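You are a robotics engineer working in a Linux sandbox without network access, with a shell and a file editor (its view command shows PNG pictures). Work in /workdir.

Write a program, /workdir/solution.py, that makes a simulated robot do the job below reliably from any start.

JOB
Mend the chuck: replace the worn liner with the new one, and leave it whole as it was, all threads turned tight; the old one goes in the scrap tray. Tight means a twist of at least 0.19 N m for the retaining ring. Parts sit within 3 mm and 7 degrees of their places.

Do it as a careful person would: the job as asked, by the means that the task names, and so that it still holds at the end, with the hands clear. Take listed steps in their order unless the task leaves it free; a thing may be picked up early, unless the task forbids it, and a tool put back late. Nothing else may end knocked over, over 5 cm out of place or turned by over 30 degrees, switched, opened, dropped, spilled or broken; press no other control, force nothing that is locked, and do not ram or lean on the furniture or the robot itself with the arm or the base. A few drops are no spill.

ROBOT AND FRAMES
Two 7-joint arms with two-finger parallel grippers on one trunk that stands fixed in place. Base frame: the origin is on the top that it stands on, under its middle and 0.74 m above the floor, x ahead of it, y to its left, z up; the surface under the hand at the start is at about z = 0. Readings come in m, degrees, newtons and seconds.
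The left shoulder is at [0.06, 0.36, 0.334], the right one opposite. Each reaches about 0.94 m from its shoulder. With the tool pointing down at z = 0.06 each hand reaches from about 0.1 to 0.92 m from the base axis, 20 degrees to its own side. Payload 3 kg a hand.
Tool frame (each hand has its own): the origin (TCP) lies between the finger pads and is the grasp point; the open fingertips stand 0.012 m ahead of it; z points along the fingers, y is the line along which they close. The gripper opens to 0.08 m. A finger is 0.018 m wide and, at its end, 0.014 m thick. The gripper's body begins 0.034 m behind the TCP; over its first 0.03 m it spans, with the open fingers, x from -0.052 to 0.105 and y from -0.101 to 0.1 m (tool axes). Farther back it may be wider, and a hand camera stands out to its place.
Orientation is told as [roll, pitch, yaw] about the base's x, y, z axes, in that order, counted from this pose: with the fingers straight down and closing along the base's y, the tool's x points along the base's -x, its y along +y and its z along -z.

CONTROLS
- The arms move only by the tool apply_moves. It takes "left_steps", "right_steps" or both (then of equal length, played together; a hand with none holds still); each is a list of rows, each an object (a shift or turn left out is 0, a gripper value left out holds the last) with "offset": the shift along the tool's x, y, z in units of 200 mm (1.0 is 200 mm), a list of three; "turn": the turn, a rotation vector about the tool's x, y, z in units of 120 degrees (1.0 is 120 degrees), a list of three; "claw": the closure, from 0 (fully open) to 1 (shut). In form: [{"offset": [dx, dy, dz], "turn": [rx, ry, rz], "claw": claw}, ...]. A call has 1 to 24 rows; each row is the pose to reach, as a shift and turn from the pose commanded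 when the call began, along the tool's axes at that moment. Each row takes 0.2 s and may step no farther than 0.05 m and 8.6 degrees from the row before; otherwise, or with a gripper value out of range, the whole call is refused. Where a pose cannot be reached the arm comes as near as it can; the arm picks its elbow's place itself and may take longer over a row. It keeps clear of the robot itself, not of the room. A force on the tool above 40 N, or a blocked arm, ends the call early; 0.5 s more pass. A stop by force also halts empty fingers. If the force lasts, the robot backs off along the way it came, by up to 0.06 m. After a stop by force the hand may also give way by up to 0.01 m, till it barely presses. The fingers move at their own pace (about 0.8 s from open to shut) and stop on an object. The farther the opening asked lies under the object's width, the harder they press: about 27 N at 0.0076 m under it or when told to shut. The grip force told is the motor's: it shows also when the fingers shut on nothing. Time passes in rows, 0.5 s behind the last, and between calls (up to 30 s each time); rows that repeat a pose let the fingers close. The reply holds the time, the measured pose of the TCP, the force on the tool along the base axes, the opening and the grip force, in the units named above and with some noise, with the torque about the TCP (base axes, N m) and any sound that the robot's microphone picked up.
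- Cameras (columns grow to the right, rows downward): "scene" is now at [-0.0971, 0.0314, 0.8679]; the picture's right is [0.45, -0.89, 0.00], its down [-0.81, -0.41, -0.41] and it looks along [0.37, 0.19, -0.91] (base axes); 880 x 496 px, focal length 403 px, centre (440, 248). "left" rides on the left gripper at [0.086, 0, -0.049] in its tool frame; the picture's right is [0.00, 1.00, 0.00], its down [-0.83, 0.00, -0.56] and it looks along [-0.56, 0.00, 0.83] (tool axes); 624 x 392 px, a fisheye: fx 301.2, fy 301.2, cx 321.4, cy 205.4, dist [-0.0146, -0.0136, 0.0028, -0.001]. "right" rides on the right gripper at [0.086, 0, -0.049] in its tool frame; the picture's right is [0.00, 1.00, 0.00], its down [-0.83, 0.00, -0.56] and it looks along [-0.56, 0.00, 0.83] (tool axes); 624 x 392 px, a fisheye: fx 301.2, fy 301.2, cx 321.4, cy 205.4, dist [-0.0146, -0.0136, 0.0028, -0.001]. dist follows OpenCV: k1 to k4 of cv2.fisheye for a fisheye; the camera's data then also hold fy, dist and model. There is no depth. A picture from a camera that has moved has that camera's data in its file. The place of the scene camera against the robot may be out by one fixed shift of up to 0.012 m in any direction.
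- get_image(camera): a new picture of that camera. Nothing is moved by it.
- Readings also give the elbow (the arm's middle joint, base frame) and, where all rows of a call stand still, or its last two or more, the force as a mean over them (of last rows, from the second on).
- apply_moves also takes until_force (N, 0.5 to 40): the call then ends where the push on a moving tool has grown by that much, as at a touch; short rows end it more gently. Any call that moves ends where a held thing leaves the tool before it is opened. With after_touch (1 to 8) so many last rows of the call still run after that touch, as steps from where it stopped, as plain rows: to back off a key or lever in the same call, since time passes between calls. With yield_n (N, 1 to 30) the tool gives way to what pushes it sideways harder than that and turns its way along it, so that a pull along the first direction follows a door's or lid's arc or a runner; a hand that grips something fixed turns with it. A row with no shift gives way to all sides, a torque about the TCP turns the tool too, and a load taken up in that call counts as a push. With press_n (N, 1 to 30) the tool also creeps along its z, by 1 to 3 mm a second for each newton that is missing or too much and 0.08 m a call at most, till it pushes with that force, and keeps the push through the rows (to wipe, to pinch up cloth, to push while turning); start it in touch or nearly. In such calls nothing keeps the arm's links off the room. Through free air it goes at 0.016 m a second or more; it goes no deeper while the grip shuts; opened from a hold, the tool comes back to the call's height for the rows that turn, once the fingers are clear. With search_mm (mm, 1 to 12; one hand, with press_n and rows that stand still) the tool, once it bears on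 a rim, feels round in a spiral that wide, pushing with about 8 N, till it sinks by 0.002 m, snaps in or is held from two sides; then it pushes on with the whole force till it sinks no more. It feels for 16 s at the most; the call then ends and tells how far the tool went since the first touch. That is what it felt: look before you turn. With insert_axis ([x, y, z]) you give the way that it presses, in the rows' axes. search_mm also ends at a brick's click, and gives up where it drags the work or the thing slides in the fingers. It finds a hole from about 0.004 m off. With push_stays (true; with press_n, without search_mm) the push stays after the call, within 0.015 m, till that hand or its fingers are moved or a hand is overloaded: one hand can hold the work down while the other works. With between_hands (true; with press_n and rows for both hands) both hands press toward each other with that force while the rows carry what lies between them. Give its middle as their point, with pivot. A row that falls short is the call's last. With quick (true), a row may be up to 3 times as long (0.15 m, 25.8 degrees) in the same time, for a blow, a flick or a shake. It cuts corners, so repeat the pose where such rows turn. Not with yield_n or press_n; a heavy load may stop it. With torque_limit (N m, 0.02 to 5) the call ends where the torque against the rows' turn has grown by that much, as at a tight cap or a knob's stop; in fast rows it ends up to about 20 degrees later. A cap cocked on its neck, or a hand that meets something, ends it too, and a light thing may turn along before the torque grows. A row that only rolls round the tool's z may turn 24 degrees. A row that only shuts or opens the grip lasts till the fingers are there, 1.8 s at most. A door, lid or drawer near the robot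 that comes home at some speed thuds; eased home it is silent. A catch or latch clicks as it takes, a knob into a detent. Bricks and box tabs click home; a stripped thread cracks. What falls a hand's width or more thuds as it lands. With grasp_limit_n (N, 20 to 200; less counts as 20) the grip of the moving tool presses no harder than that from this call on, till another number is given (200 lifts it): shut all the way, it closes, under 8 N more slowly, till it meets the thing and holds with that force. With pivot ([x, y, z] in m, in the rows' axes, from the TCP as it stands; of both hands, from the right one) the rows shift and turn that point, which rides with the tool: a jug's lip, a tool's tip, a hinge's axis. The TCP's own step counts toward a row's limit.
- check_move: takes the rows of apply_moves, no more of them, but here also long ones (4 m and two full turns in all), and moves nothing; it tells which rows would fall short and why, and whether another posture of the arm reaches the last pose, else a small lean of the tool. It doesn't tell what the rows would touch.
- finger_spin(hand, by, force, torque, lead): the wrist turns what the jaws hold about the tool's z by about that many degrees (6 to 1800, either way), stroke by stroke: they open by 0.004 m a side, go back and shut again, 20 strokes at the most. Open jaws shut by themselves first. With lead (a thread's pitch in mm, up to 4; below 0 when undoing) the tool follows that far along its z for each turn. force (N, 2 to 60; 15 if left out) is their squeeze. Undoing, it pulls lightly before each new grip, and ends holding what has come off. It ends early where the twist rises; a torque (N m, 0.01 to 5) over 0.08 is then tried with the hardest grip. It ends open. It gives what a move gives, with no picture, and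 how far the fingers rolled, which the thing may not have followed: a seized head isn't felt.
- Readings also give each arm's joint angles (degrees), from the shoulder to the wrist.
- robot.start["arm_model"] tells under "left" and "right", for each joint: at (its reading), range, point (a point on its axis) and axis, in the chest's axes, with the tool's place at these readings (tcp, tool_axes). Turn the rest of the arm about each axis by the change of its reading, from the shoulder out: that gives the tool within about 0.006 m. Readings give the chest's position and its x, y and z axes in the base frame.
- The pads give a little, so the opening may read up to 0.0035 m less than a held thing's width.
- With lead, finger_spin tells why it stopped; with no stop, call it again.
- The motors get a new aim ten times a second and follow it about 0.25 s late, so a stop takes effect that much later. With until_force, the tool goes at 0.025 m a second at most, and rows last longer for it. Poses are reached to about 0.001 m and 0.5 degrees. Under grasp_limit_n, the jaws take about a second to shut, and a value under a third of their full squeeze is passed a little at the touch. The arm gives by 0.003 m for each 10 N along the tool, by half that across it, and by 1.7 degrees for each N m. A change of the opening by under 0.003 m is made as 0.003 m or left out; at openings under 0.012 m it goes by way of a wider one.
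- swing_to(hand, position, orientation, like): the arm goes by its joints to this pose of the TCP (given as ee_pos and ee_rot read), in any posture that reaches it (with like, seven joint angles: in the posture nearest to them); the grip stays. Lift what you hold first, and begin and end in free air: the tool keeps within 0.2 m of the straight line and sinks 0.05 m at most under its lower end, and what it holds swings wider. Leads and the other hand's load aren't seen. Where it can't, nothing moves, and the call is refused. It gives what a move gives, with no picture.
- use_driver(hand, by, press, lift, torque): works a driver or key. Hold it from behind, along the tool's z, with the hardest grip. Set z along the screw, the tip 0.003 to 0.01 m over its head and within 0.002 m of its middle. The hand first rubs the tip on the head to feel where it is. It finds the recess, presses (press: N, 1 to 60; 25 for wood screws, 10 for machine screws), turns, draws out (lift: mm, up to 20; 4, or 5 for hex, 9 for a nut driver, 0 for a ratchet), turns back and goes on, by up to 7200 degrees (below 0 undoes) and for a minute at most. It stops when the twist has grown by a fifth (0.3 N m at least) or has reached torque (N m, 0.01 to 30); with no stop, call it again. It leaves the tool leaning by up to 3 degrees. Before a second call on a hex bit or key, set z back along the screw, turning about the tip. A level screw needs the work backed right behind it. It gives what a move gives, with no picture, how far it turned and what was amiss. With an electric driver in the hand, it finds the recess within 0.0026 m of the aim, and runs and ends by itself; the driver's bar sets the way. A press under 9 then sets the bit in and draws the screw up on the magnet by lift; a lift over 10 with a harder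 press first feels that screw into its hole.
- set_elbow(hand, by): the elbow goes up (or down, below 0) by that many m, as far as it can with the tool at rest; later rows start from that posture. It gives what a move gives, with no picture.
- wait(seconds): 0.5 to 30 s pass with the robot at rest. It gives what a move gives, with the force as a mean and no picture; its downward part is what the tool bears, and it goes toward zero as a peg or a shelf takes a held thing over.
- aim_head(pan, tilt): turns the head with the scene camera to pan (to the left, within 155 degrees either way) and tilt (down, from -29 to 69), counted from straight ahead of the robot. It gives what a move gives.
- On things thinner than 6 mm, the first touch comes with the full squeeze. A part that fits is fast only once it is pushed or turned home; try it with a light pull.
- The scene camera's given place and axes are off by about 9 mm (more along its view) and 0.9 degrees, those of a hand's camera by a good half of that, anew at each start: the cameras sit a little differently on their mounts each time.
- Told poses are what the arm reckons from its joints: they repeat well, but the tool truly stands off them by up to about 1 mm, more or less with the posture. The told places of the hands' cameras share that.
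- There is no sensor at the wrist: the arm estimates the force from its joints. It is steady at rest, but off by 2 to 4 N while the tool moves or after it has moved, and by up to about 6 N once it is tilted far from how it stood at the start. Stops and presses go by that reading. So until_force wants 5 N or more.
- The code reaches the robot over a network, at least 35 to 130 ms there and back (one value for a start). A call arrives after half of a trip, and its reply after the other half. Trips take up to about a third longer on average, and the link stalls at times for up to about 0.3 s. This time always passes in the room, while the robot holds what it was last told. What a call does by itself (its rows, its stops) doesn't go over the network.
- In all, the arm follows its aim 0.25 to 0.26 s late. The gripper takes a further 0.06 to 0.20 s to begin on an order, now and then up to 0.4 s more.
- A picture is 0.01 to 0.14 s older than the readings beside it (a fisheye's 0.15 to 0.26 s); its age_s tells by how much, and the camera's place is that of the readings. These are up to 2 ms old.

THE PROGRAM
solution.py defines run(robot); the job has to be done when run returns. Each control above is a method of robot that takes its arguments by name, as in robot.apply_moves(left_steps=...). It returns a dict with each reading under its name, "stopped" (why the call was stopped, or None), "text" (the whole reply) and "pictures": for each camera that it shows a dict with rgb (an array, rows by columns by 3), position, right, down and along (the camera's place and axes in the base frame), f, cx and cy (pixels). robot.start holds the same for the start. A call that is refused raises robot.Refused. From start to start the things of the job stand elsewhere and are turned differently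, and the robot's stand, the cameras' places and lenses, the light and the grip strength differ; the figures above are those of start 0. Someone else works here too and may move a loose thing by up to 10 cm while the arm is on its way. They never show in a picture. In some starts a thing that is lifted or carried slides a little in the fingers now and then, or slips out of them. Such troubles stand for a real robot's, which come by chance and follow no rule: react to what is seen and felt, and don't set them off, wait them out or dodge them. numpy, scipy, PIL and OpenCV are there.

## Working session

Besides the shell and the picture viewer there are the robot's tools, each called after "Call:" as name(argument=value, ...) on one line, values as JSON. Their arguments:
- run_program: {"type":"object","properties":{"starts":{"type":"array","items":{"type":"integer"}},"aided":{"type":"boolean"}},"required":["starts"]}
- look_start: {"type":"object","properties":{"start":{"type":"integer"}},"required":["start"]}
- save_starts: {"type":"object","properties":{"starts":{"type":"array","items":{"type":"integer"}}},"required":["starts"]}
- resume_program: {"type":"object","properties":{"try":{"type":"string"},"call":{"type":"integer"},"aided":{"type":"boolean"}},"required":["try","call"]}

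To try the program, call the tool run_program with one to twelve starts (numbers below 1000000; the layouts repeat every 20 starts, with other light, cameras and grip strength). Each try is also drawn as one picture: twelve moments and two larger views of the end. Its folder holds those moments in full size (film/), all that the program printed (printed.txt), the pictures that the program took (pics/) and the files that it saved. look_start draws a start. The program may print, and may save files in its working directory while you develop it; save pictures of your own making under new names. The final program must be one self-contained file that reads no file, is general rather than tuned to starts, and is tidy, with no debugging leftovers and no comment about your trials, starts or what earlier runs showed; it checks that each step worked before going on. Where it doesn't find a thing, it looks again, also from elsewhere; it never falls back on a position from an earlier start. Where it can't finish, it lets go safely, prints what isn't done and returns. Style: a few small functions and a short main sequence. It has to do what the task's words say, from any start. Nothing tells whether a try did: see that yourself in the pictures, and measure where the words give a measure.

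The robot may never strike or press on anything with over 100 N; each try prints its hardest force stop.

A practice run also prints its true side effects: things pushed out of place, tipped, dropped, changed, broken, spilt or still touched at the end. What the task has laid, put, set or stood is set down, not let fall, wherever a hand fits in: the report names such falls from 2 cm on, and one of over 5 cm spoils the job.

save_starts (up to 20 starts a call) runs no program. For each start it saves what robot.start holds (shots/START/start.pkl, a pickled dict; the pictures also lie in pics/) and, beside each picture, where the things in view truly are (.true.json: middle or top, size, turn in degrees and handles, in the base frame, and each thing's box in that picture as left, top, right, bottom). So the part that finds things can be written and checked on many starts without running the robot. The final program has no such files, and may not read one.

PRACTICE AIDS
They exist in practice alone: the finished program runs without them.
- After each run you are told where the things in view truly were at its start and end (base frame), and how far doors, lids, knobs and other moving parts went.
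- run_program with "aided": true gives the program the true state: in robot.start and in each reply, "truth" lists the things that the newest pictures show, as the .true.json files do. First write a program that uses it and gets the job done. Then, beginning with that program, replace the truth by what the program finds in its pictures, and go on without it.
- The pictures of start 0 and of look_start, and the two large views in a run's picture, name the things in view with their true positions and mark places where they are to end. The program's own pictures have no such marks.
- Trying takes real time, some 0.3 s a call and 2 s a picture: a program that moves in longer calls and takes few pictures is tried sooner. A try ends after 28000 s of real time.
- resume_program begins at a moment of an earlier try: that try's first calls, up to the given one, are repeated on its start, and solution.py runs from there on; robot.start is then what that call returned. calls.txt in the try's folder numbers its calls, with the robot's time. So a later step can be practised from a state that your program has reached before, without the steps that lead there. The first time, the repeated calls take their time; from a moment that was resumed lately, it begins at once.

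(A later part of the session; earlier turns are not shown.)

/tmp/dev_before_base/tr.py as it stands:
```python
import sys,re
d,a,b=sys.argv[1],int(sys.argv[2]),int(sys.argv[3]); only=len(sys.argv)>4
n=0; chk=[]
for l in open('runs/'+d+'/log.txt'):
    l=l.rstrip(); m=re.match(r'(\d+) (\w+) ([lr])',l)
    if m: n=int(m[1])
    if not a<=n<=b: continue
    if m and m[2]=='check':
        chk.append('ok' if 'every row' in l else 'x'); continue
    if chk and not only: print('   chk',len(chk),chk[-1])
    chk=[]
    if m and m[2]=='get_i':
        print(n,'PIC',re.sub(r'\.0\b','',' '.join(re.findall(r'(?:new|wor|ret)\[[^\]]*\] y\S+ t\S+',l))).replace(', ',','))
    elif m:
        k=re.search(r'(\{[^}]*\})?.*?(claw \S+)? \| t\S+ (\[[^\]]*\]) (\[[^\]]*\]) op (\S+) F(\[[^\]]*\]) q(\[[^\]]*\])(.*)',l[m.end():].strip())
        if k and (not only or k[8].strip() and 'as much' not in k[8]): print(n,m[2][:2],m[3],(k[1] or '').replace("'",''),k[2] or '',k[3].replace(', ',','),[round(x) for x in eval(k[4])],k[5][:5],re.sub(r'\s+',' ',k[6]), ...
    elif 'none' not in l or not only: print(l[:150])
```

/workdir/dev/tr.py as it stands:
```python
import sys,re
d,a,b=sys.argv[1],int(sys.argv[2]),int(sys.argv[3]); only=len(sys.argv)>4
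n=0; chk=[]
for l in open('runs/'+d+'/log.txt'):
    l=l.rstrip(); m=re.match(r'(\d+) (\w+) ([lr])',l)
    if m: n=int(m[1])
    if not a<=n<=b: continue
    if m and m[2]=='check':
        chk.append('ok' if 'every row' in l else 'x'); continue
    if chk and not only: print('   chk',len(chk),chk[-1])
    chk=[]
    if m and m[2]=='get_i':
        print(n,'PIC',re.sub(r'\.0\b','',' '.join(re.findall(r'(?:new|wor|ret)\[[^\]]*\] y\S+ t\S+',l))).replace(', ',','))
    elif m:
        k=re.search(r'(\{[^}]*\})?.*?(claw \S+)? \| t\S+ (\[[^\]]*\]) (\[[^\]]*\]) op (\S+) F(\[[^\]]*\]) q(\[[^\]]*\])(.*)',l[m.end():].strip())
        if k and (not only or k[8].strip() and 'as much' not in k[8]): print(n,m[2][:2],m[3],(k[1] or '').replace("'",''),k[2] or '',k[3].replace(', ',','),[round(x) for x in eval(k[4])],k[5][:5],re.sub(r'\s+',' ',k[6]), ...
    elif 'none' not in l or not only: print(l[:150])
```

```bash
cd /workdir && cat build.sh && wc -l dev/p*.py && python3 dev/tr.py 044_start248 60 135 | cut -c1-200
```

```text
#!/bin/bash
cd /workdir; cat dev/p1_base.py dev/p2_vision.py dev/p3_hand.py dev/p4_bench.py dev/p5_job.py "$@" > solution.py; python3 -m py_compile solution.py && wc -l solution.py
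   89 dev/p1_base.py
  139 dev/p2_vision.py
  173 dev/p3_hand.py
  364 dev/p4_bench.py
  106 dev/p5_job.py
  871 total
60 ap l   [0.3305,-0.0897,0.0829] [0, 0, 166] 0.076 [3 0 0] [ 41 23 17 132 -13 27 -126] 
61 ap l  claw 1.00 [0.3304,-0.0902,0.083] [0, 0, 166] 0.055 [ 1 -1 0] [ 41 23 16 132 -14 27 -125] 
62 ap l   [0.3296,-0.0901,0.0838] [0, 0, -14] 0.055 [1 3 0] [ 77 22 -17 132 14 27 36] 
63 ap l {until_force: 10}  [0.3296,-0.0901,0.0838] [0, 0, -14] 0.055 [1 1 0] [ 77 22 -17 132 14 27 35]  STOP 3 (left hand): F changed by as much as was asked
64 ap l {until_force: 5}  [0.3296,-0.0901,0.0838] [0, 0, -14] 0.055 [1 0 0] [ 77 22 -17 132 14 27 35] 
65 ap l  claw 0.05 [0.3295,-0.0908,0.084] [0, 0, -14] 0.076 [ 2 0 -1] [ 77 22 -17 132 14 27 35] 
66 ap l   [0.33,-0.0912,0.0841] [0, 0, -171] 0.076 [ 1 0 -1] [ 44 22 14 132 -11 27 -104] 
67 ap l   [0.3302,-0.09,0.084] [0, 0, 166] 0.076 [ 2 -1 -1] [ 40 22 17 132 -14 27 -126] 
68 ap l  claw 1.00 [0.33,-0.09,0.0838] [0, 0, 166] 0.055 [ 1 -1 -1] [ 41 22 17 132 -14 27 -126] 
69 ap l   [0.3298,-0.0901,0.0848] [0, 0, -14] 0.055 [ 2 -2 0] [ 77 22 -16 132 13 27 36] 
70 ap l {until_force: 10}  [0.3298,-0.0902,0.0848] [0, 0, -14] 0.055 [ 2 -2 0] [ 77 22 -16 132 13 27 36]  STOP 3 (left hand): F changed by as much as was asked
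71 ap l {until_force: 5}  [0.3298,-0.0902,0.0848] [0, 0, -14] 0.055 [ 2 -1 0] [ 77 22 -16 132 13 27 36] 
72 ap l  claw 0.05 [0.3297,-0.0901,0.0847] [0, 0, -14] 0.076 [ 1 -1 -1] [ 76 22 -16 132 14 27 35] 
73 ap l   [0.3296,-0.0908,0.0849] [0, 0, -171] 0.076 [2 0 0] [ 44 22 14 132 -12 27 -104] 
74 ap l   [0.3301,-0.0907,0.0851] [0, 0, 166] 0.076 [0 0 0] [ 40 22 18 132 -14 27 -125] 
75 ap l  claw 1.00 [0.3304,-0.0903,0.0847] [0, 0, 166] 0.055 [1 0 0] [ 40 22 18 132 -14 27 -125] 
76 ap l   [0.3296,-0.0901,0.0857] [0, 0, -14] 0.055 [1 2 0] [ 76 22 -16 132 13 27 36] 
77 ap l {until_force: 10}  [0.3296,-0.0901,0.0857] [0, 0, -14] 0.055 [ 2 0 -1] [ 76 22 -16 132 13 27 36]  STOP 3 (left hand): F changed by as much as was asked
78 ap l {until_force: 5}  [0.3296,-0.0901,0.0857] [0, 0, -14] 0.055 [ 1 0 -1] [ 76 22 -16 132 13 27 36] 
79 ap l  claw 0.05 [0.3298,-0.0904,0.0858] [0, 0, -14] 0.075 [ 1 -1 0] [ 76 22 -16 132 13 27 36] 
80 ap l   [0.3303,-0.0901,0.0857] [0, 0, -171] 0.075 [ 1 0 -1] [ 45 22 13 132 -10 27 -105] 
81 ap l   [0.3296,-0.0909,0.0861] [0, 0, 166] 0.075 [ 2 0 -1] [ 40 22 18 132 -14 27 -125] 
82 ap l  claw 1.00 [0.3298,-0.09,0.0859] [0, 0, 166] 0.055 [2 0 0] [ 40 22 18 132 -14 27 -125] 
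83 ap l   [0.3301,-0.0903,0.0859] [0, 0, -179] 0.055 [ 1 -2 -1] [ 42 22 15 132 -12 27 -112] 
84 ap l {until_force: 10}  [0.3299,-0.0902,0.101] [0, 0, -179] 0.054 [ 0 -1 -4] [ 42 20 16 132 -11 29 -112]  STOP 7 (left hand): F changed by as much as was asked
85 ap l {until_force: 18}  [0.3304,-0.0901,0.1107] [0, 0, -179] 0.054 [ 1 -3 -2] [ 41 19 17 132 -11 30 -113] 
   chk 1 ok
87 ap l   [0.1824,-0.0867,0.0594] [0, 0, -150] 0.054 [ 2 -1 -3] [ 59 19 14 143 -14 18 -66] 
88 PIC 
   LOOK new liner none
   LOOK scrap tray none
   chk 1 ok
90 ap l   [0.1824,-0.0866,0.0593] [0, 0, -150] 0.054 [ 2 -1 -3] [ 59 19 14 143 -14 18 -66] 
91 ap l {until_force: 5}  [0.1823,-0.087,0.0478] [0, 0, -150] 0.054 [ 1 -2 -3] [ 59 21 13 143 -15 17 -64]  STOP 6 (left hand): F changed by as much as was asked
92 ap l {until_force: 7}  [0.1824,-0.0871,0.0478] [0, 0, -150] 0.054 [ 1 -1 -2] [ 59 21 13 143 -15 17 -64]  STOP 2 (left hand): F changed by as much as was asked
## take_ring_off: something is under the ring
93 ap l {until_force: 15}  [0.1819,-0.0861,0.0674] [0, 0, -150] 0.054 [ 1 -1 -4] [ 58 18 15 144 -13 19 -66] 
   chk 1 ok
95 ap l   [0.1816,-0.0864,0.0586] [0, 0, -150] 0.054 [ 1 -1 -2] [ 58 20 14 143 -14 18 -65] 
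96 PIC 
   LOOK new liner none
   LOOK scrap tray none
   chk 1 ok
98 ap l   [0.1816,-0.0864,0.0586] [0, 0, -150] 0.054 [ 1 -1 -2] [ 58 20 14 143 -14 18 -65] 
99 ap l {until_force: 5}  [0.1826,-0.0866,0.0478] [0, 0, -150] 0.054 [ 1 0 -3] [ 59 21 13 143 -15 17 -64]  STOP 6 (left hand): F changed by as much as was asked
100 ap l {until_force: 7}  [0.1827,-0.0867,0.0479] [0, 0, -150] 0.054 [ 2 0 -2] [ 59 21 13 143 -16 17 -64]  STOP 2 (left hand): F changed by as much as was asked
## put: something is under the ring
101 ap l {until_force: 5}  [0.1827,-0.0868,0.0478] [0, 0, -150] 0.054 [ 0 0 -2] [ 59 22 13 143 -16 17 -64]  STOP 2 (left hand): F changed by as much as was asked
102 ap l  claw 0.03 [0.1827,-0.0869,0.0477] [0, 0, -150] 0.077 [0 0 0] [ 59 22 13 143 -16 17 -64] 
   chk 1 ok
104 ap l   [0.3302,-0.0897,0.1489] [0, 0, -104] 0.077 [2 0 0] [ 50 13 9 132 -3 35 -43] 
105 PIC 
   LOOK ring [ 0.1902 -0.0812  0.0145] yaw1.8 lean0 moved 155.9
   chk 1 ok
107 ap l   [0.3607,-0.1398,0.3302] [0, 0, -104] 0.077 [ 2 -2 -1] [ 48 6 11 111 -1 63 -44] 
   chk 1 ok
111 ap r   [0.219,0.0775,0.1197] [0, 0, 115] 0.080 [ 0 -1 1] [ 55 10 14 144 -5 27 -41] 
112 PIC 
   LOOK scrap tray [0.2244 0.072  0.014 ] yaw109.6 lean0 moved 8.4
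   chk 1 ok
114 ap r   [0.3297,-0.0918,0.1501] [0, 0, 90] 0.080 [ 0 -1 1] [ 41 -8 4 160 1 28 -46] 
115 PIC 
   LOOK worn liner [ 0.2523 -0.096   0.017 ] yaw165.0 lean90 moved 96.1
   chk 1 ok
117 ap r   [0.3598,-0.0413,0.3301] [0, 0, 91] 0.080 [-1 1 0] [ 46 -19 1 139 0 60 -45] 
   chk 1 ok
121 ap l   [0.329,-0.0903,0.1495] [0, 0, -104] 0.077 [ 1 -1 -1] [ 59 13 0 132 0 35 -45] 
   chk 1 ok
123 ap l  claw 0.26 [0.329,-0.0904,0.1494] [0, 0, -104] 0.059 [ 1 -1 -1] [ 59 13 0 132 0 35 -45] 
124 ap l   [0.2496,-0.096,0.0755] [0, -16, -14] 0.059 [2 0 0] [110 24 -37 144 1 9 61] 
125 ap l   [0.2495,-0.096,0.0754] [0, -16, -15] 0.059 [2 0 0] [110 24 -37 144 1 9 61] 
126 PIC 
   LOOK worn liner [ 0.2541 -0.0945  0.017 ] yaw-15.4 lean90 moved 2.3
127 ap l   [0.2515,-0.094,0.0742] [0, -16, -15] 0.059 [ 1 0 -1] [109 24 -37 144 1 8 60] 
128 ap l {until_force: 9}  [0.251,-0.0941,0.0197] [0, -16, -15] 0.059 [1 0 0] [101 33 -28 141 4 2 60] 
129 ap l  claw 1.00 [0.251,-0.094,0.0197] [0, -16, -15] 0.025 [0 0 0] [101 33 -28 141 4 2 60] 
130 ap l {until_force: 15}  [0.2514,-0.0943,0.0394] [0, -16, -15] 0.025 [ 0 1 -1] [104 30 -30 142 3 4 60] 
   chk 1 ok
132 ap l   [0.3637,0.0609,0.0602] [0, -16, 30] 0.022 [ 2 -2 -1] [103 25 -48 152 11 11 77] 
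133 PIC 
   LOOK ring none
   LOOK new liner none
   LOOK scrap tray none
   chk 1 ok
135 ap l   [0.3636,0.0608,0.0602] [0, -16, 30] 0.022 [ 2 -2 -1] [103 25 -48 152 11 11 77] 
```

```bash
cd /workdir && cat dev/p5_job.py
```

```text
def survey_bench(bench):
    """Find everything with the scene camera, then measure the chuck with each hand's camera."""
    if all(hand.chuck is None for hand in bench.hands):
        bench.chuck, bench.scene_shift = None, np.zeros(3)
        bench.overview(bench.new, bench.tray)
        bench.ring.p = at(bench.chuck, RING_SEAT)
    for hand in sorted(bench.hands, key=lambda hand: hand.room(bench.chuck)):
        if hand.chuck is None:
            bench.calibrate(hand)
    bench.fitter, bench.worn.p = bench.best_hand(bench.chuck), at(bench.chuck, LINER_SEAT)


def unscrew(bench, ring):
    """Turn the ring back by half turns, then little by little, until a light pull lifts it. Gives the hand."""
    hand = bench.use(bench.fitter)
    strokes = [180] * (6 if ring.p[2] < RING_SEAT + 0.003 else 0) + [15, 15, 30, 60, 120, 180, 180]
    ring.p = at(hand.chuck, np.clip(ring.p[2], RING_SEAT, RING_UNSCREWED))
    start = tool(hand.easy_yaw(bench.chuck) - 90)
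    hand.jaws(ring.span)
    bench.travel(hand, ring.p, start)
    hand.settle()
    for degrees in strokes:
        hand.move(ring.p + 0.003 * UP, start)
        hand.grip(ring)
        hand.undo(degrees)
        z = hand.p[2]
        if hand.slide(z + 0.025, 10) > z + 0.0025 and hand.slide(z + 0.025, 18) > z + 0.012:
            return hand
        hand.slide(z, 5)
        hand.release()
        ring.p = at(hand.chuck, min(ring.p[2], RING_UNSCREWED))
    raise Trouble("the ring does not come off")


def take_ring_off(bench):
    """If the ring is on the chuck, screwed on or loose, take it off and stand it on the mat."""
    ring = bench.ring
    bench.locate(ring, bench.chuck)
    if bench.on_chuck(ring):
        loose = ring.p[2] > RING_UNSCREWED + 0.004
        hand = bench.fetch(ring, bench.chuck, upright=False) if loose else unscrew(bench, ring)
        bench.put(hand, lambda: bench.free_spots(hand))
        bench.locate(ring, bench.chuck)


def scrap_worn_liner(bench):
    worn, tray = bench.worn, bench.tray
    bench.locate(tray, worn.p)
    bench.locate(worn, tray.p)
    if bench.on_chuck(worn) and worn.lean() < 5 and worn.p[2] < LINER_SEAT + 0.008:
        worn.p, worn.R = at(bench.best_hand(worn.p, tray.p).chuck, LINER_SEAT), bench.base.R @ turn("z", 30)
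    if not bench.in_tray(worn.p, TRAY_WALL):
        hand = bench.fetch(worn, tray.p, upright=False)
        bench.put(hand, lambda: [at(tray.p, TRAY_FLOOR)])
        bench.locate(tray)
        bench.locate(worn)
    if not bench.in_tray(worn.p, TRAY_WALL):
        raise Trouble("the worn liner lies outside the tray")


def fit_new_liner(bench):
    new = bench.new
    bench.locate(new, bench.chuck)
    bench.seat(bench.fetch(new, bench.chuck), yaw_of(bench.base.R) + np.arange(0, 360, 60), LINER_SEAT + 0.008)
    bench.measure(bench.circle(bench.use(bench.fitter)), new, LINER_SEAT)
    if new.p[2] > LINER_SEAT + 0.002:
        raise Trouble("the new liner is not down in its socket")


def screw_ring_on(bench):
    ring = bench.ring
    take_ring_off(bench)
    hand = bench.fetch(ring, bench.chuck)
    bench.seat(hand, [hand.easy_yaw(bench.chuck)], RING_UNSCREWED + 0.003)
    hand = bench.use(bench.fitter)
    hand.jaws(ring.span)
    hand.move(at(hand.chuck, hand.aim[0][2]), tool(hand.easy_yaw(bench.chuck)))
    hand.move(at(hand.chuck, RING_UNSCREWED + 0.003), hand.aim[1])
    tight = 0
    for _ in range(5):
        reply = bench.robot.finger_spin(hand=hand.side, by=1300, lead=PITCH * 1000, torque=TWIST, force=25)
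        tight = tight + 1 if "twist" in hand.read(reply, anew=True) else 0
        if tight == 2:
            break
    hand.jaws(ring.span)
    ring.p = at(hand.chuck, RING_SEAT)
    bench.measure(bench.circle(hand), ring, RING_SEAT)
    if tight < 2 or ring.p[2] > RING_SEAT + 0.0015:
        raise Trouble("the ring did not go down tight")


def run(robot):
    bench = Bench(robot)
    steps = [survey_bench, take_ring_off, scrap_worn_liner, fit_new_liner, screw_ring_on]
    failures = 0
    while steps and failures < 6:
        if bench.attempt(steps[0], bench):
            steps, failures = steps[1:], 0
        else:
            failures += 1
            bench.attempt(bench.let_go)
    for hand in bench.hands:
        bench.attempt(bench.park, hand)
    print("not done: " + ", ".join(step.__name__ for step in steps) if steps else "the chuck is mended")
```

```bash
cd /workdir && cat dev/p1_base.py dev/p3_hand.py
```

```text
"""Mend the capping chuck: ring off, worn liner to the scrap tray, new liner in, ring on and tight."""
from itertools import cycle, product

import cv2
import numpy as np
from scipy.ndimage import maximum, maximum_filter1d
from scipy.optimize import least_squares
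from scipy.spatial import ConvexHull
from scipy.spatial.transform import Rotation

UP = np.array([0.0, 0.0, 1.0])
DOWN = np.diag([-1.0, 1.0, -1.0])

# The workpieces, in m. A seat is the height of a part's middle.
NECK_RADIUS, NECK_TOP = 0.026, 0.074
BASE_HALF = np.array([0.0345, 0.0435, 0.011])
BASE_AND_TABS = ((0.037, 0.045, 0.030), (0.013, 0.067, 0.010))  # half depth, half width, height
LINER_SEAT, RING_SEAT, RING_UNSCREWED, PITCH = 0.073, 0.0765, 0.0825, 0.002
TRAY_HALF, TRAY_WALL, TRAY_FLOOR = np.array([0.07, 0.055, 0.014]), 0.008, 0.004
LEAFLET_HALF, LEAFLET_TOP, LEAFLET_SLOPE = 0.21, 0.27, 2.0
WALLS_AND_BINS = ((0.40, 0, 0.33), (-1, 0.65, 0.6), (0.24, 0.45, 0.08))  # how far behind and beside the chuck, height
TWIST = 0.32  # N m, well over the 0.19 asked for

# How far a fitted pose may stray from its first guess: x, y, z in m, then turns about them in radians.
ON_BENCH = [0.02, 0.02, 1e-6, 1e-6, 1e-6, 1]
UPRIGHT = [0.02, 0.02, 0.01, 1e-6, 1e-6, 1]
ON_CHUCK = [0.001, 0.001, 0.01, 1e-6, 1e-6, 1]
ASKEW = [0.02, 0.02, 0.01, 0.5, 0.5, 1]


class Trouble(Exception):
    """A step did not work out."""


def turn(axes, degrees):
    return Rotation.from_euler(axes, degrees, degrees=True).as_matrix()


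def tool(yaw, tilt=0.0):
    """The tool's axes: pointing down, then leant about the line along which the fingers close."""
    return turn("z", yaw) @ DOWN @ turn("y", tilt)


def wrist(p, R):
    return p - 0.2 * R[:, 2]


def yaw_of(R):
    return np.degrees(np.arctan2(-R[0, 1], R[1, 1]))


def wrap(degrees):
    return (degrees + 180) % 360 - 180


def at(point, z):
    return np.array([point[0], point[1], z])


def apart(a, b):
    return np.linalg.norm(a[..., :2] - b[..., :2], axis=-1)


def block(*spans, step=0.008):
    """Points that fill a box."""
    ticks = [np.linspace(low, high, int((high - low) / step) + 2) for low, high in spans]
    return np.stack(np.meshgrid(*ticks), -1).reshape(-1, len(spans))


def prism(sides, *rims):
    angles = (np.arange(sides) + 0.5) * 2 * np.pi / sides
    return np.array([[r * np.cos(a), r * np.sin(a), z] for r, z in rims for a in angles])


class Thing:
    """A loose thing: its colour, the corners of its outline and where it was last seen."""

    def __init__(self, name, colour, corners):
        self.name, self.colour, self.corners = name, colour, corners
        self.half = corners.max(0)
        self.span = 2 * self.half[1] + 0.02
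        self.radius = np.sqrt(ConvexHull(corners).area / (4 * np.pi))
        self.p, self.R = None, np.eye(3)

    def outline(self):
        return self.p + self.corners @ self.R.T

    def lean(self):
        return np.degrees(np.arccos(np.clip(self.R[2, 2], -1, 1)))


class Hand:
    """One arm. aim is the pose last commanded, load the part held with its pose in the tool's frame."""

    def __init__(self, robot, side):
        self.robot, self.side = robot, side
        self.sign = 1 if side == "right" else -1
        self.shoulder = np.array(robot.start["arm_model"][side]["point"][0])
        self.mount, self.chuck, self.load, self.parked = np.zeros(6), None, None, False
        self.read(robot.start, anew=True)

    def read(self, reply, anew=False):
        self.p = np.array(reply[self.side + "_ee_pos"])
        self.R = turn("xyz", reply[self.side + "_ee_rot"]) @ DOWN
        self.opening, self.joints = reply[self.side + "_opening"], reply[self.side + "_joint angles"]
        stopped = reply["stopped"] or ("out of reach" if "out of reach" in reply["text"] else "")
        if stopped or anew:
            self.aim = self.p, self.R
        if self.load and (self.opening < 0.012 or "left the tool" in stopped):
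            part, self.load = self.load[0], None
            part.p = at(self.p, part.half[2])
            raise Trouble(f"the {part.name} slipped out of the fingers")
        return stopped

    def send(self, rows, **options):
        return self.read(self.robot.apply_moves(**{self.side + "_steps": rows}, **options), "press_n" in options)

    def view(self):
        return View(self.robot.get_image(camera=self.side)["pictures"][self.side], self.mount)

    def room(self, *places):
        """The arm works badly when it is folded up near its own shoulder."""
        return min(apart(place, self.shoulder) for place in places)

    def easy_yaw(self, p):
        """The yaw at which the wrist is in the middle of its range."""
        x, y = (p - self.shoulder)[:2]
        return np.degrees(np.arctan2(y, x)) + 45 * self.sign

    def handy(self, p, yaws):
        """Those yaws that the wrist can take at p, the nearest first."""
        easy = self.easy_yaw(p)
        now = wrap(yaw_of(self.R) - self.easy_yaw(self.p))
        offsets = [offset for offset in wrap(np.array(yaws) - easy) if abs(offset) < 150]
        return [easy + offset for offset in sorted(offsets, key=lambda o: abs(o - now) + 0.6 * abs(o))]

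    def shape(self, opening, loaded=False):
        """Points of the fingers and the room they close over, body, camera and wrist, in the tool's frame."""
        inner = opening / 2
        finger = np.vstack([block((-0.009, 0.009), (0, inner + 0.014), (-0.012, 0.012)),
                            block((-0.012, 0.012), (inner, inner + 0.028), (-0.037, -0.012))])
        points = [finger, finger * [1, -1, 1], block((-0.026, 0.026), (-0.102, 0.102), (-0.06, -0.034)),
                  block((-0.053, 0.108), (-0.017, 0.017), (-0.087, -0.046)),
                  prism(24, (0.045, -0.1), (0.06, -0.18), (0.06, -0.25))]
        return np.vstack(points + ([self.load_corners()] if loaded and self.load else []))

    def load_corners(self):
        part, offset, axes = self.load
        return offset + part.corners @ axes.T

    def line(self, start, goal, step=0.03):
        """Poses from start to goal, rolling the way round that the wrist allows."""
        yaw0, yaw1 = (self.easy_yaw(p) + wrap(yaw_of(R) - self.easy_yaw(p)) for p, R in (start, goal))
        lean = turn("z", -yaw0) @ start[1]
        change = Rotation.from_matrix(lean.T @ turn("z", -yaw1) @ goal[1]).as_rotvec()
        angle = abs(yaw1 - yaw0) + np.degrees(np.linalg.norm(change))
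        count = int(max(np.linalg.norm(goal[0] - start[0]) / step, angle / 8)) + 1
        return [(start[0] + (goal[0] - start[0]) * t,
                 turn("z", yaw0 + (yaw1 - yaw0) * t) @ lean @ Rotation.from_rotvec(change * t).as_matrix())
                for t in np.arange(1, count + 1) / count]

    def rows(self, poses):
        p0, R0 = self.aim
        rows, last = [], np.zeros(3)
        for p, R in poses:
            short = Rotation.from_matrix(R0.T @ R).as_rotvec(degrees=True)
            long = short * (1 - 360 / max(np.linalg.norm(short), 1e-6))
            last = min(short, long, key=lambda way: np.linalg.norm(way - last))
            rows.append({"offset": list(R0.T @ (p - p0) / 0.2), "turn": list(last / 120)})
        return rows

    def ease(self, p, R):
        """Roughly how many degrees are left before the wrist flips or the elbow is folded right up."""
        r = self.room(p)
        bend = 100 * max(r, 0.4) + 120 * p[2] - 33 - 78 * R[:2, 2] @ (p - self.shoulder)[:2] / r
        return min(bend, 200 * (self.room(wrist(p, R)) - 0.3))

    def reaches(self, poses):
        if min(self.ease(*pose) for pose in poses) < min(0, self.ease(*self.aim) - 2):
            return False
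        rows = self.rows(poses)[::-1][::len(poses) // 24 + 1][::-1]
        return "fall short" not in " ".join(self.robot.check_move(**{self.side + "_steps": rows}))

    def follow(self, poses, **options):
        for k in range(0, len(poses), 20):
            rows = self.rows(poses[k:k + 20])
            self.aim = poses[k:k + 20][-1]
            stopped = self.send(rows, **options)
            if stopped:
                return stopped
        return ""

    def go(self, poses):
        stopped = self.follow(poses)
        if stopped:
            raise Trouble(f"the {self.side} hand was held up: {stopped}")

    def move(self, p, R):
        self.go(self.line(self.aim, (p, R)))

    def swing(self, p, R):
        """Go there by the joints, to the posture that has the elbow on top."""
        easy = self.easy_yaw(p)
        like = [self.sign * easy - 45, 0, 0, 130, 0, 60, self.sign * wrap(easy - yaw_of(R)) - 45]
        angles = Rotation.from_matrix(R @ DOWN).as_euler("xyz", degrees=True)
        if self.read(self.robot.swing_to(hand=self.side, position=list(p), orientation=list(angles), like=like), True):
            raise Trouble(f"the {self.side} arm was held up")

    def untwist(self):
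        """Rise and straighten an arm that is wrung, before its elbow swings out. Tells whether it was."""
        twisted = (abs(self.joints[2]) > 60 or abs(self.joints[4]) > 100) and not self.load and self.room(self.p) > 0.3
        if twisted:
            self.move(self.aim[0] + 0.1 * UP, self.aim[1])
            self.swing(*self.aim)
        return twisted

    def settle(self):
        """Take up most of what the arm stands off its aim."""
        p, R = self.aim
        self.aim = p + 0.7 * (self.p - p), R
        self.move(p, R)

    def slide(self, z, force):
        """Go straight up or down to z, or until something resists. Tells the height reached."""
        p, R = self.aim
        if "row's line" in self.follow(self.line(self.aim, (at(p, z), R), 0.003), until_force=force):
            self.aim = at(p, self.p[2]), R
        return self.p[2]

    def undo(self, degrees):
        """Roll anticlockwise, rising with the thread."""
        rise = PITCH * degrees / 360
        self.aim = self.aim[0] + rise * UP, turn("z", degrees) @ self.aim[1]
        return self.send([{"offset": [0, 0, -rise * t / 0.2], "turn": [0, 0, -degrees * t / 120]}
                          for t in np.arange(1, 13) / 12])

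    def jaws(self, opening):
        self.load = None
        self.send([{"claw": 1 - opening / 0.08}])

    def grip(self, part):
        self.jaws(0)
        if not 0.015 < self.opening < part.span:
            raise Trouble(f"the fingers missed the {part.name}")
        self.load = part, self.R.T @ (part.p - self.p) * [1, 0, 1], self.R.T @ part.R

    def pick(self, part, p, R):
        self.move(at(p, self.aim[0][2]), R)
        if self.slide(p[2], 9) > p[2] + 0.003:
            raise Trouble(f"the fingers met something on their way to the {part.name}")
        self.grip(part)
        self.lift()

    def lift(self):
        z = self.p[2]
        if self.slide(z + 0.02, 15) < z + 0.012:
            raise Trouble(f"the {self.load[0].name} is stuck")

    def release(self):
        part, offset, axes = self.load
        part.p, part.R = self.p + self.R @ offset, self.R @ axes
        self.jaws(part.span)
```

```bash
cd /workdir && cat dev/p4_bench.py
```

```text
class Bench:
    """What stands where, and the ways of looking at, fetching and setting down things."""

    def __init__(self, robot):
        self.robot = robot
        self.hands = Hand(robot, "left"), Hand(robot, "right")
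        liner = prism(6, (0.0196, -0.013), (0.0196, 0.013))
        self.ring = Thing("ring", "gold", prism(32, (0.028, -0.0145), (0.028, 0.013), (0.0265, 0.0145)))
        self.new, self.worn = Thing("new liner", "red", liner), Thing("worn liner", "brown", liner)
        self.tray = Thing("scrap tray", "yellow", prism(4, (1.31, -1), (1.414, 1)) * TRAY_HALF)
        self.things = self.ring, self.new, self.worn, self.tray
        self.base = Thing("chuck's base", "blue", prism(4, (1.414, -1), (1.414, 1)) * BASE_HALF)
        self.chuck = self.leaflet = self.fitter = None
        self.scene_shift, self.pans = np.zeros(3), cycle((0, 20, -20))
        self.failed_grasps, self.awkward_spots = [], []

    def on_chuck(self, part):
        return apart(part.p, self.chuck) < 0.02

    def in_tray(self, p, margin=0.0):
        return (np.abs((p - self.tray.p) @ self.tray.R)[..., :2] < TRAY_HALF[:2] - margin).all(-1)

    def leaflet_height(self, points, margin=0.0):
        behind, along, _ = ((points - self.leaflet[0]) @ self.leaflet[1]).T
        return np.clip(LEAFLET_SLOPE * (behind + margin), 0, LEAFLET_TOP) * (np.abs(along) < LEAFLET_HALF + margin)

    def ground(self, points, margin, but=None):
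        """Height of whatever stands under these points, all grown sideways by the margin."""
        tops = [self.leaflet_height(points, margin + 0.005)]
        tops.append(NECK_TOP * (apart(points, self.chuck) < NECK_RADIUS + margin))
        behind, beside, _ = ((points - self.chuck) @ self.base.R).T
        tops += [height * (abs(behind) < x + margin) * (abs(beside) < y + margin) for x, y, height in BASE_AND_TABS]
        tops += [height * (behind > x - margin) * (abs(beside) > y - margin) for x, y, height in WALLS_AND_BINS]
        for thing in self.things:
            if thing is self.tray and thing.p is not None:
                inside = self.in_tray(points, TRAY_WALL + margin)
                tops.append(np.where(inside, TRAY_FLOOR, 2 * TRAY_HALF[2] * self.in_tray(points, -margin)))
            elif thing is not but and thing.p is not None:
                outline = thing.outline()
                tops.append(outline[:, 2].max() * (apart(points, thing.p) < apart(outline, thing.p).max() + margin))
        return np.max(tops, 0)

    def lowest(self, p, R, shape, margin, but=None, floor=0.0):
        """The least height over p at which a tool of this shape and with these axes is above everything."""
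        points = shape @ R.T
        return np.max(np.maximum(self.ground(p + points, margin, but), floor) - points[:, 2])

    def clear_height(self, hand, p, R):
        shape, held = hand.shape(hand.opening, loaded=True), hand.load and hand.load[0]
        return self.lowest(p, R, shape, 0.015, held, floor=0.03) + 0.011

    def route(self, hand, p, R):
        """A way to (p, R) that passes just over what is in between, so that nothing could fall far."""
        track = [hand.aim] + hand.line((at(hand.aim[0], 0), hand.aim[1]), (at(p, 0), R), 0.018)
        heights = maximum_filter1d([self.clear_height(hand, *pose) for pose in track], 3)
        stops = [(at(q, max(z, min(p[2], hand.aim[0][2]))), axes) for (q, axes), z in zip(track, heights)]
        stops = [hand.aim, *stops, (p, R)]
        return [pose for a, b in zip(stops, stops[1:]) for pose in hand.line(a, b)]

    def travel(self, hand, p, R):
        p = at(p, max(p[2], self.clear_height(hand, p, R)))
        hand.untwist()
        hand.go(self.route(hand, p, R))
        if hand.untwist():
            hand.move(p, R)

    def best_hand(self, *places):
        return max(self.hands, key=lambda hand: (bool(hand.load), hand.room(*places)))

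    def gate(self, hand):
        """The pose, high over the chuck, by which a hand comes and goes."""
        p = at(self.chuck + [0.03, 0.05 * hand.sign, 0], 0.33)
        return p, tool(hand.easy_yaw(p))

    def park(self, hand):
        """Rise clear of the bench, from a tight corner without turning, and wait high up ahead of the shoulder."""
        if not hand.parked:
            p, R = hand.aim
            if self.chuck is None:
                hand.move(at(p, 0.5), R)
            else:
                gate = self.gate(hand)
                exits = gate, (gate[0], R), (at(self.chuck, 0.25), R), (at(p, 0.3), R)
                self.travel(hand, *next((way for way in exits if hand.reaches(self.route(hand, *way))), gate))
            hand.swing(hand.shoulder + [0.42, 0, 0.52], tool(0))
            hand.parked = True

    def use(self, hand):
        """Bring this hand over the bench, and the other one out of its way."""
        for other in self.hands:
            if other is not hand:
                self.park(other)
        if hand.parked:
            hand.parked = False
            hand.swing(*self.gate(hand))
        return hand

    def overview(self, *things):
        """Place things roughly with the scene camera, from another side each time."""
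        for hand in self.hands:
            self.park(hand)
        self.robot.aim_head(pan=next(self.pans), tilt=66)
        view = View(self.robot.get_image(camera="scene")["pictures"]["scene"])
        if self.chuck is None:
            chuck = find_chuck(view, self.ring)
            self.leaflet, self.chuck = find_leaflet(view, chuck), chuck
        for thing in things:
            found = [(p, edge) for p, edge in view.spot(thing, thing.half[2]) if self.real(view, p + self.scene_shift)]
            if found:
                p, edge = min(found, key=lambda sighting: apart(sighting[0], self.chuck))
                thing.p = p + self.scene_shift
                thing.R = self.poses(view, thing, p, edge)[0][2] if thing is self.tray else np.eye(3)

    def real(self, view, p):
        """Whether what shows at p is on the bench, and not a picture on the leaflet."""
        sight = np.linspace(view.position, p, 40)
        on_bench = -0.05 < p[0] < self.chuck[0] + 0.39 and abs(p[1]) < 0.62
        return on_bench and (self.leaflet_height(sight) < sight[:, 2]).all()

    def poses(self, view, thing, p, edge, chuck=None):
        """Fit the ways in which the thing may rest at p, or on the chuck. Gives (score, p, R), the best first."""
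        yaws = {self.ring: [0], self.tray: [0, 45, 90, 135]}.get(thing, [0, 30])
        floor = TRAY_FLOOR * (thing is not self.tray and self.tray.p is not None and self.in_tray(p))
        starts, leeway, sunk = [(at(p, floor + thing.half[2]), turn("z", yaw)) for yaw in yaws], ON_BENCH, -1
        if chuck is not None:
            starts, leeway = [(at(chuck, p[2]), R) for _, R in starts], ON_CHUCK
            sunk = -1 if thing is self.ring else NECK_TOP
        elif thing is not self.tray:
            starts += [(at(p, floor + thing.half[0]), turn("yz", [90, yaw])) for yaw in (0, 45, 90, 135)]
        fits = [fit([(view, edge)], thing.corners, *start, leeway, sunk)[:3] for start in starts]
        fits.sort(key=lambda result: -result[0])
        if fits[0][0] < 0.4 and thing is not self.tray:
            score, p, R, _ = fit([(view, edge)], thing.corners, *fits[0][1:], ASKEW, sunk)
            fits.append((score - 0.15, p, R))
        return sorted(fits, key=lambda result: -result[0])

    def look(self, hand, thing, view, within=1.0):
        """Find the thing in a picture of this hand's camera. Tells how far off it was, or None."""
        fits = [self.poses(view, thing, p, edge)[0] for p, edge in view.spot(thing, thing.half[2], most=1.6)
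                if self.real(view, p) and apart(p, hand.p) < within]
        if thing is not self.tray:
            fits += [self.poses(view, thing, p, edge, hand.chuck)[0] for p, edge in view.spot(thing, 0.082)
                     if apart(p, hand.chuck) < 0.025]
        score, p, R = max(fits, key=lambda result: result[0], default=(0, None, None))
        if score < (0.2 if thing is self.tray else 0.33):
            return None
        side = flange_side(view, p, R) or R[:, 2] @ thing.R[:, 2] if thing is self.ring else R[2, 2]
        if side < 0:
            R = R @ turn("x", 180)
        moved = 1.0 if thing.p is None else np.linalg.norm(p - thing.p)
        thing.p, thing.R = p, R
        return moved

    def glance(self, hand):
        """Follow the loose things round a loaded hand. Tells whether one has been moved."""
        view = hand.view()
        moves = {thing: self.look(hand, thing, view, 0.12) for thing in self.things
                 if thing is not hand.load[0] and (thing.p is None or not self.on_chuck(thing))}
        if self.tray.p is not None and self.in_tray(hand.p) and moves[self.tray] is None:
            self.locate(self.tray)
            return True
        return any(moved and moved > 0.012 for moved in moves.values())

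    def hover(self, hand, place, twist=0):
        """Bring the camera over a place, or as near to it as the arm can. Tells whether it got there."""
        z = 0.15 if apart(place, self.chuck) < 0.02 else 0.12
        for share in (0, 0.3, 0.6, 1):
            p = place + share * (self.chuck - place)
            p = at(hand.shoulder + (p - hand.shoulder) * max(1, 0.325 / hand.room(p)), z)
            R = tool(hand.easy_yaw(p) + twist)
            p[2] = max(z, self.clear_height(hand, p, R))
            if hand.reaches(self.route(hand, p, R)):
                self.travel(hand, p, R)
                return True
        return False

    def locate(self, thing, *goals):
        """Find the thing afresh: where it was, then where the scene camera shows it, then all round the chuck."""
        around = [self.chuck + [dx, dy, 0] for dx, dy in ((-0.1, -0.15), (0.05, -0.2), (0.05, 0.2), (-0.1, 0.15))]
        for place, twist in [(None, 0), (None, 130), (None, -130)] + [(p, t) for p in around for t in (-90, 90)]:
            if twist == -130:
                self.overview(thing)
            place = thing.p if place is None else place
            if place is not None:
                hand = self.use(self.best_hand(place, *goals))
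                if self.hover(hand, place, twist) and self.look(hand, thing, hand.view()) is not None:
                    return
        raise Trouble(f"the {thing.name} is nowhere to be seen")

    def circle(self, hand):
        """Pictures of the chuck from three sides."""
        return [hand.view() for twist in (-110, 0, 110) if self.hover(hand, self.chuck, twist)]

    def measure(self, views, part, z, calibrate=False):
        """Fit a part of the chuck, with its middle at about z, to all these views. Gives their camera's mount."""
        sightings, places = [], []
        for view in views:
            for p, edge in sorted(view.spot(part, z, 0.5), key=lambda seen: apart(seen[0], self.chuck))[:1]:
                if apart(p, self.chuck) < (0.07 if calibrate else 0.04):
                    sightings.append((view, edge))
                    places.append(p)
        if len(sightings) < 2:
            raise Trouble(f"the {part.name} is not to be seen on the chuck")
        start = np.median(places, 0) if calibrate else at(self.chuck, z)
        leeway, sunk = ON_BENCH if calibrate else UPRIGHT, NECK_TOP if part is self.new else -1
        score, p, R, mount = max((fit(sightings, part.corners, start, turn("z", yaw), leeway, sunk, calibrate)
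                                  for yaw in (-45, 0, 45)), key=lambda result: result[0])
        if score < (0.2 if part is self.base else 0.28):
            raise Trouble(f"the {part.name} does not sit straight on the chuck")
        part.p, part.R = p, R
        return mount

    def calibrate(self, hand):
        """Measure on the ring where the chuck is and how the hand's camera sits, then how the chuck is turned."""
        views = self.circle(self.use(hand))
        hand.mount = self.measure(views, self.ring, RING_SEAT, calibrate=True)
        shift = at(self.ring.p, 0) - self.chuck
        for thing in (self.new, self.tray):
            thing.p = None if thing.p is None else thing.p + shift
        self.leaflet = self.leaflet[0] + shift, self.leaflet[1]
        self.chuck, self.scene_shift = self.chuck + shift, self.scene_shift + shift
        self.measure([View(view.picture, hand.mount) for view in views], self.base, BASE_HALF[2])
        hand.chuck = self.chuck

    def grasp_for(self, hand, part, ways):
        """The first of these (yaws, tilt, tilt to set down with) that leaves room round the part and is in reach."""
        lift = 0.010 if part is not self.ring and part.lean() < 30 else 0.003
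        shape, spent = hand.shape(part.span), [R for who, p, R in self.failed_grasps
                                               if who is hand and apart(p, part.p) < 0.005]
        for margin, (yaws, tilt, final) in product((0.015, 0.008, 0.003, 0.0), ways):
            for more, yaw in product((0, 0.004, 0.008), hand.handy(part.p, yaws)):
                R = tool(yaw, tilt)
                over_bore = (part.half[0] - 0.009) * (R[:, 1] @ part.R[:, 2]) ** 2
                p = part.p + at(-0.008 * R[:, 2], lift + over_bore + more)
                if all(np.linalg.norm(R - other) > 0.3 for other in spent) \
                        and self.lowest(p, R, shape, margin, part) < p[2] - 0.0025:
                    if hand.reaches(self.route(hand, p, R)):
                        return hand, p, R, final
                    spent.append(R)
        return None

    def plan(self, part, goal, upright):
        """Hand, grasp and the tilt to set the part down with; that is None if it can go straight to the goal."""
        lean, around = part.lean(), np.arange(0, 360, 10)
        if 30 < lean < 150:
            yaws = np.degrees(np.arctan2(part.R[1, 2], part.R[0, 2])) + np.array([180, 0])
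        else:
            yaws = around if part is self.ring else yaw_of(part.R) + np.arange(30, 390, 60)
        hand = self.best_hand(part.p, goal)
        if not (upright and (lean > 5 or self.on_chuck(part))) and hand.room(part.p, goal) > 0.3:
            grasp = self.grasp_for(self.use(hand), part, [(yaws, 0, None)])
            if grasp:
                return grasp
        from_top = yaws[:1] if part is self.ring and lean < 150 else yaws
        steepest = 57 if part is self.ring else 49
        tips = [(from_top, tilt, min(tilt + lean - 15, steepest)) for tilt in (-28, -14, 0)]
        shifts = [(choice, tilt, tilt) for choice in (yaws, around) for tilt in (0, -16, -32, 20, 40)]
        for ways in (tips, shifts) if upright and lean > 45 else (shifts,):
            for hand in sorted(self.hands, key=lambda hand: -hand.room(part.p)):
                self.hover(self.use(hand), self.chuck)
                grasp = self.grasp_for(hand, part, ways)
                if grasp:
                    return grasp
        self.failed_grasps = []
        raise Trouble(f"neither hand can get at the {part.name}")

    def take(self, hand, part, p, R):
        """Go over the grasp, look again and, if the part is still there, pick it up. Tells whether it was."""
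        place, axes = part.p, part.R
        self.failed_grasps.append((hand, place, R))
        hand.jaws(part.span)
        self.travel(hand, p + 0.055 * UP, R)
        hand.settle()
        moved = 0 if part is self.worn and self.on_chuck(part) else self.look(hand, part, hand.view())
        if moved is None:
            self.locate(part)
        elif moved < 0.005 and abs(part.R[:, 2] @ axes[:, 2]) > 0.97:
            if part is self.new and part.lean() < 5:
                R = turn("z", (yaw_of(part.R) - yaw_of(axes) + 30) % 60 - 30) @ R
            hand.pick(part, p + part.p - place, R)
            self.failed_grasps = []
        return bool(hand.load)

    def fetch(self, part, goal, upright=True):
        """Pick the part up for the goal. If it has tumbled or stands awkwardly, stand it on a better spot first."""
        for _ in range(12):
            hand, p, R, tilt = self.plan(part, goal, upright)
            if self.take(hand, part, p, R):
                if tilt is None:
                    return hand
                self.awkward_spots.append(part.p)
                self.put(hand, lambda: self.free_spots(hand), tilt)
                self.locate(part, goal)
        raise Trouble(f"the {part.name} will not come to rest where it can be taken")

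    def free_spots(self, hand):
        """Open places on the mat: near, roomy, and handy for this hand and the one that works the chuck."""
        grid = block((0.16, 0.46), (-0.26, 0.26), (0, 0), step=0.025)[::2]
        cramped = sum(self.ground(grid, margin, hand.load[0]) > height for margin, height in
                      ((0.05, 0), (0.06, 0), (0.07, 0), (0.08, 0.05), (0.095, 0.05), (0.11, 0.05)))
        folded = sum(np.maximum(0, least - apart(grid, arm.shoulder)) for arm, least in
                     ((hand, 0.42), (self.fitter, 0.42), (self.hands[0], 0.3), (self.hands[1], 0.3)))
        awkward = sum(apart(grid, spot) < 0.06 for spot in self.awkward_spots)
        cost = apart(grid, hand.p) + 0.1 * cramped + 3 * folded + 0.15 * awkward
        return [spot for spot in grid[np.argsort(cost)] if self.ground(spot, 0.042, hand.load[0]) == 0][:25]

    def landing(self, hand, spots, tilt):
        """The tool's pose for setting the load down. A part that will lie is turned so that it is easy to tip up."""
        part, offset, axes = hand.load
        for margin, spot in product((0.015, 0.005), spots):
            choices = [tool(yaw, tilt) for yaw in hand.handy(spot, np.arange(0, 360, 30))]
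            easy = tool(hand.easy_yaw(spot) + 30 * hand.sign)[:, 0]
            for R in sorted(choices, key=lambda R: -round(0.7 * easy @ R @ axes[:, 2])):
                p = at(spot - R @ offset, spot[2] - (hand.load_corners() @ R[2]).min())
                cornered = any(arm.room(wrist(p, R)) < min(0.26, arm.room(p) - 0.01) for arm in self.hands)
                if not cornered and self.lowest(p, R, hand.shape(part.span), margin, part) < p[2] - 0.002 \
                        and hand.reaches(self.route(hand, p, R)):
                    return p, R
        raise Trouble(f"there is no place to set the {part.name} down")

    def put(self, hand, spots, tilt=0):
        """Set the load down by touch on the first of spots() that is, on a last look, still right."""
        for _ in range(4):
            self.travel(hand, *self.landing(hand, spots(), tilt))
            if not self.glance(hand):
                break
        p, R = self.landing(hand, spots(), tilt)
        self.travel(hand, p, R)
        if hand.slide(p[2] - 0.004, 5) > p[2] + 0.012 and hand.slide(p[2] - 0.004, 7) > p[2] + 0.012:
            raise Trouble(f"something is under the {hand.load[0].name}")
        hand.release()

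    def seat(self, hand, yaws, entered):
        """Lower the load onto the chuck and feel for the way in, until its middle is below entered."""
        part, offset, _ = hand.load
        R = tool(hand.handy(self.chuck, yaws)[0])
        self.travel(hand, hand.chuck - R @ offset, R)
        hand.settle()
        depth = entered + offset[2]
        if hand.slide(depth - 0.012, 5) > depth:
            hand.send([{}] * 2, press_n=6, search_mm=3)
        if hand.p[2] > depth + 0.002:
            raise Trouble(f"the {part.name} does not go onto the chuck")
        hand.release()

    def let_go(self):
        """Set down whatever is held, and open the fingers."""
        for hand in self.hands:
            if hand.load and self.attempt(hand.lift):
                self.attempt(self.put, hand, lambda: self.free_spots(hand))
            if hand.load:
                self.attempt(hand.slide, 0.015, 5)
            if not hand.parked:
                hand.jaws(0.078)

    def attempt(self, step, *arguments):
        try:
            step(*arguments)
        except (Trouble, self.robot.Refused, ArithmeticError, RuntimeError, ValueError) as why:
            print(f"{step.__name__}: {why}")
            return False
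        return True
```

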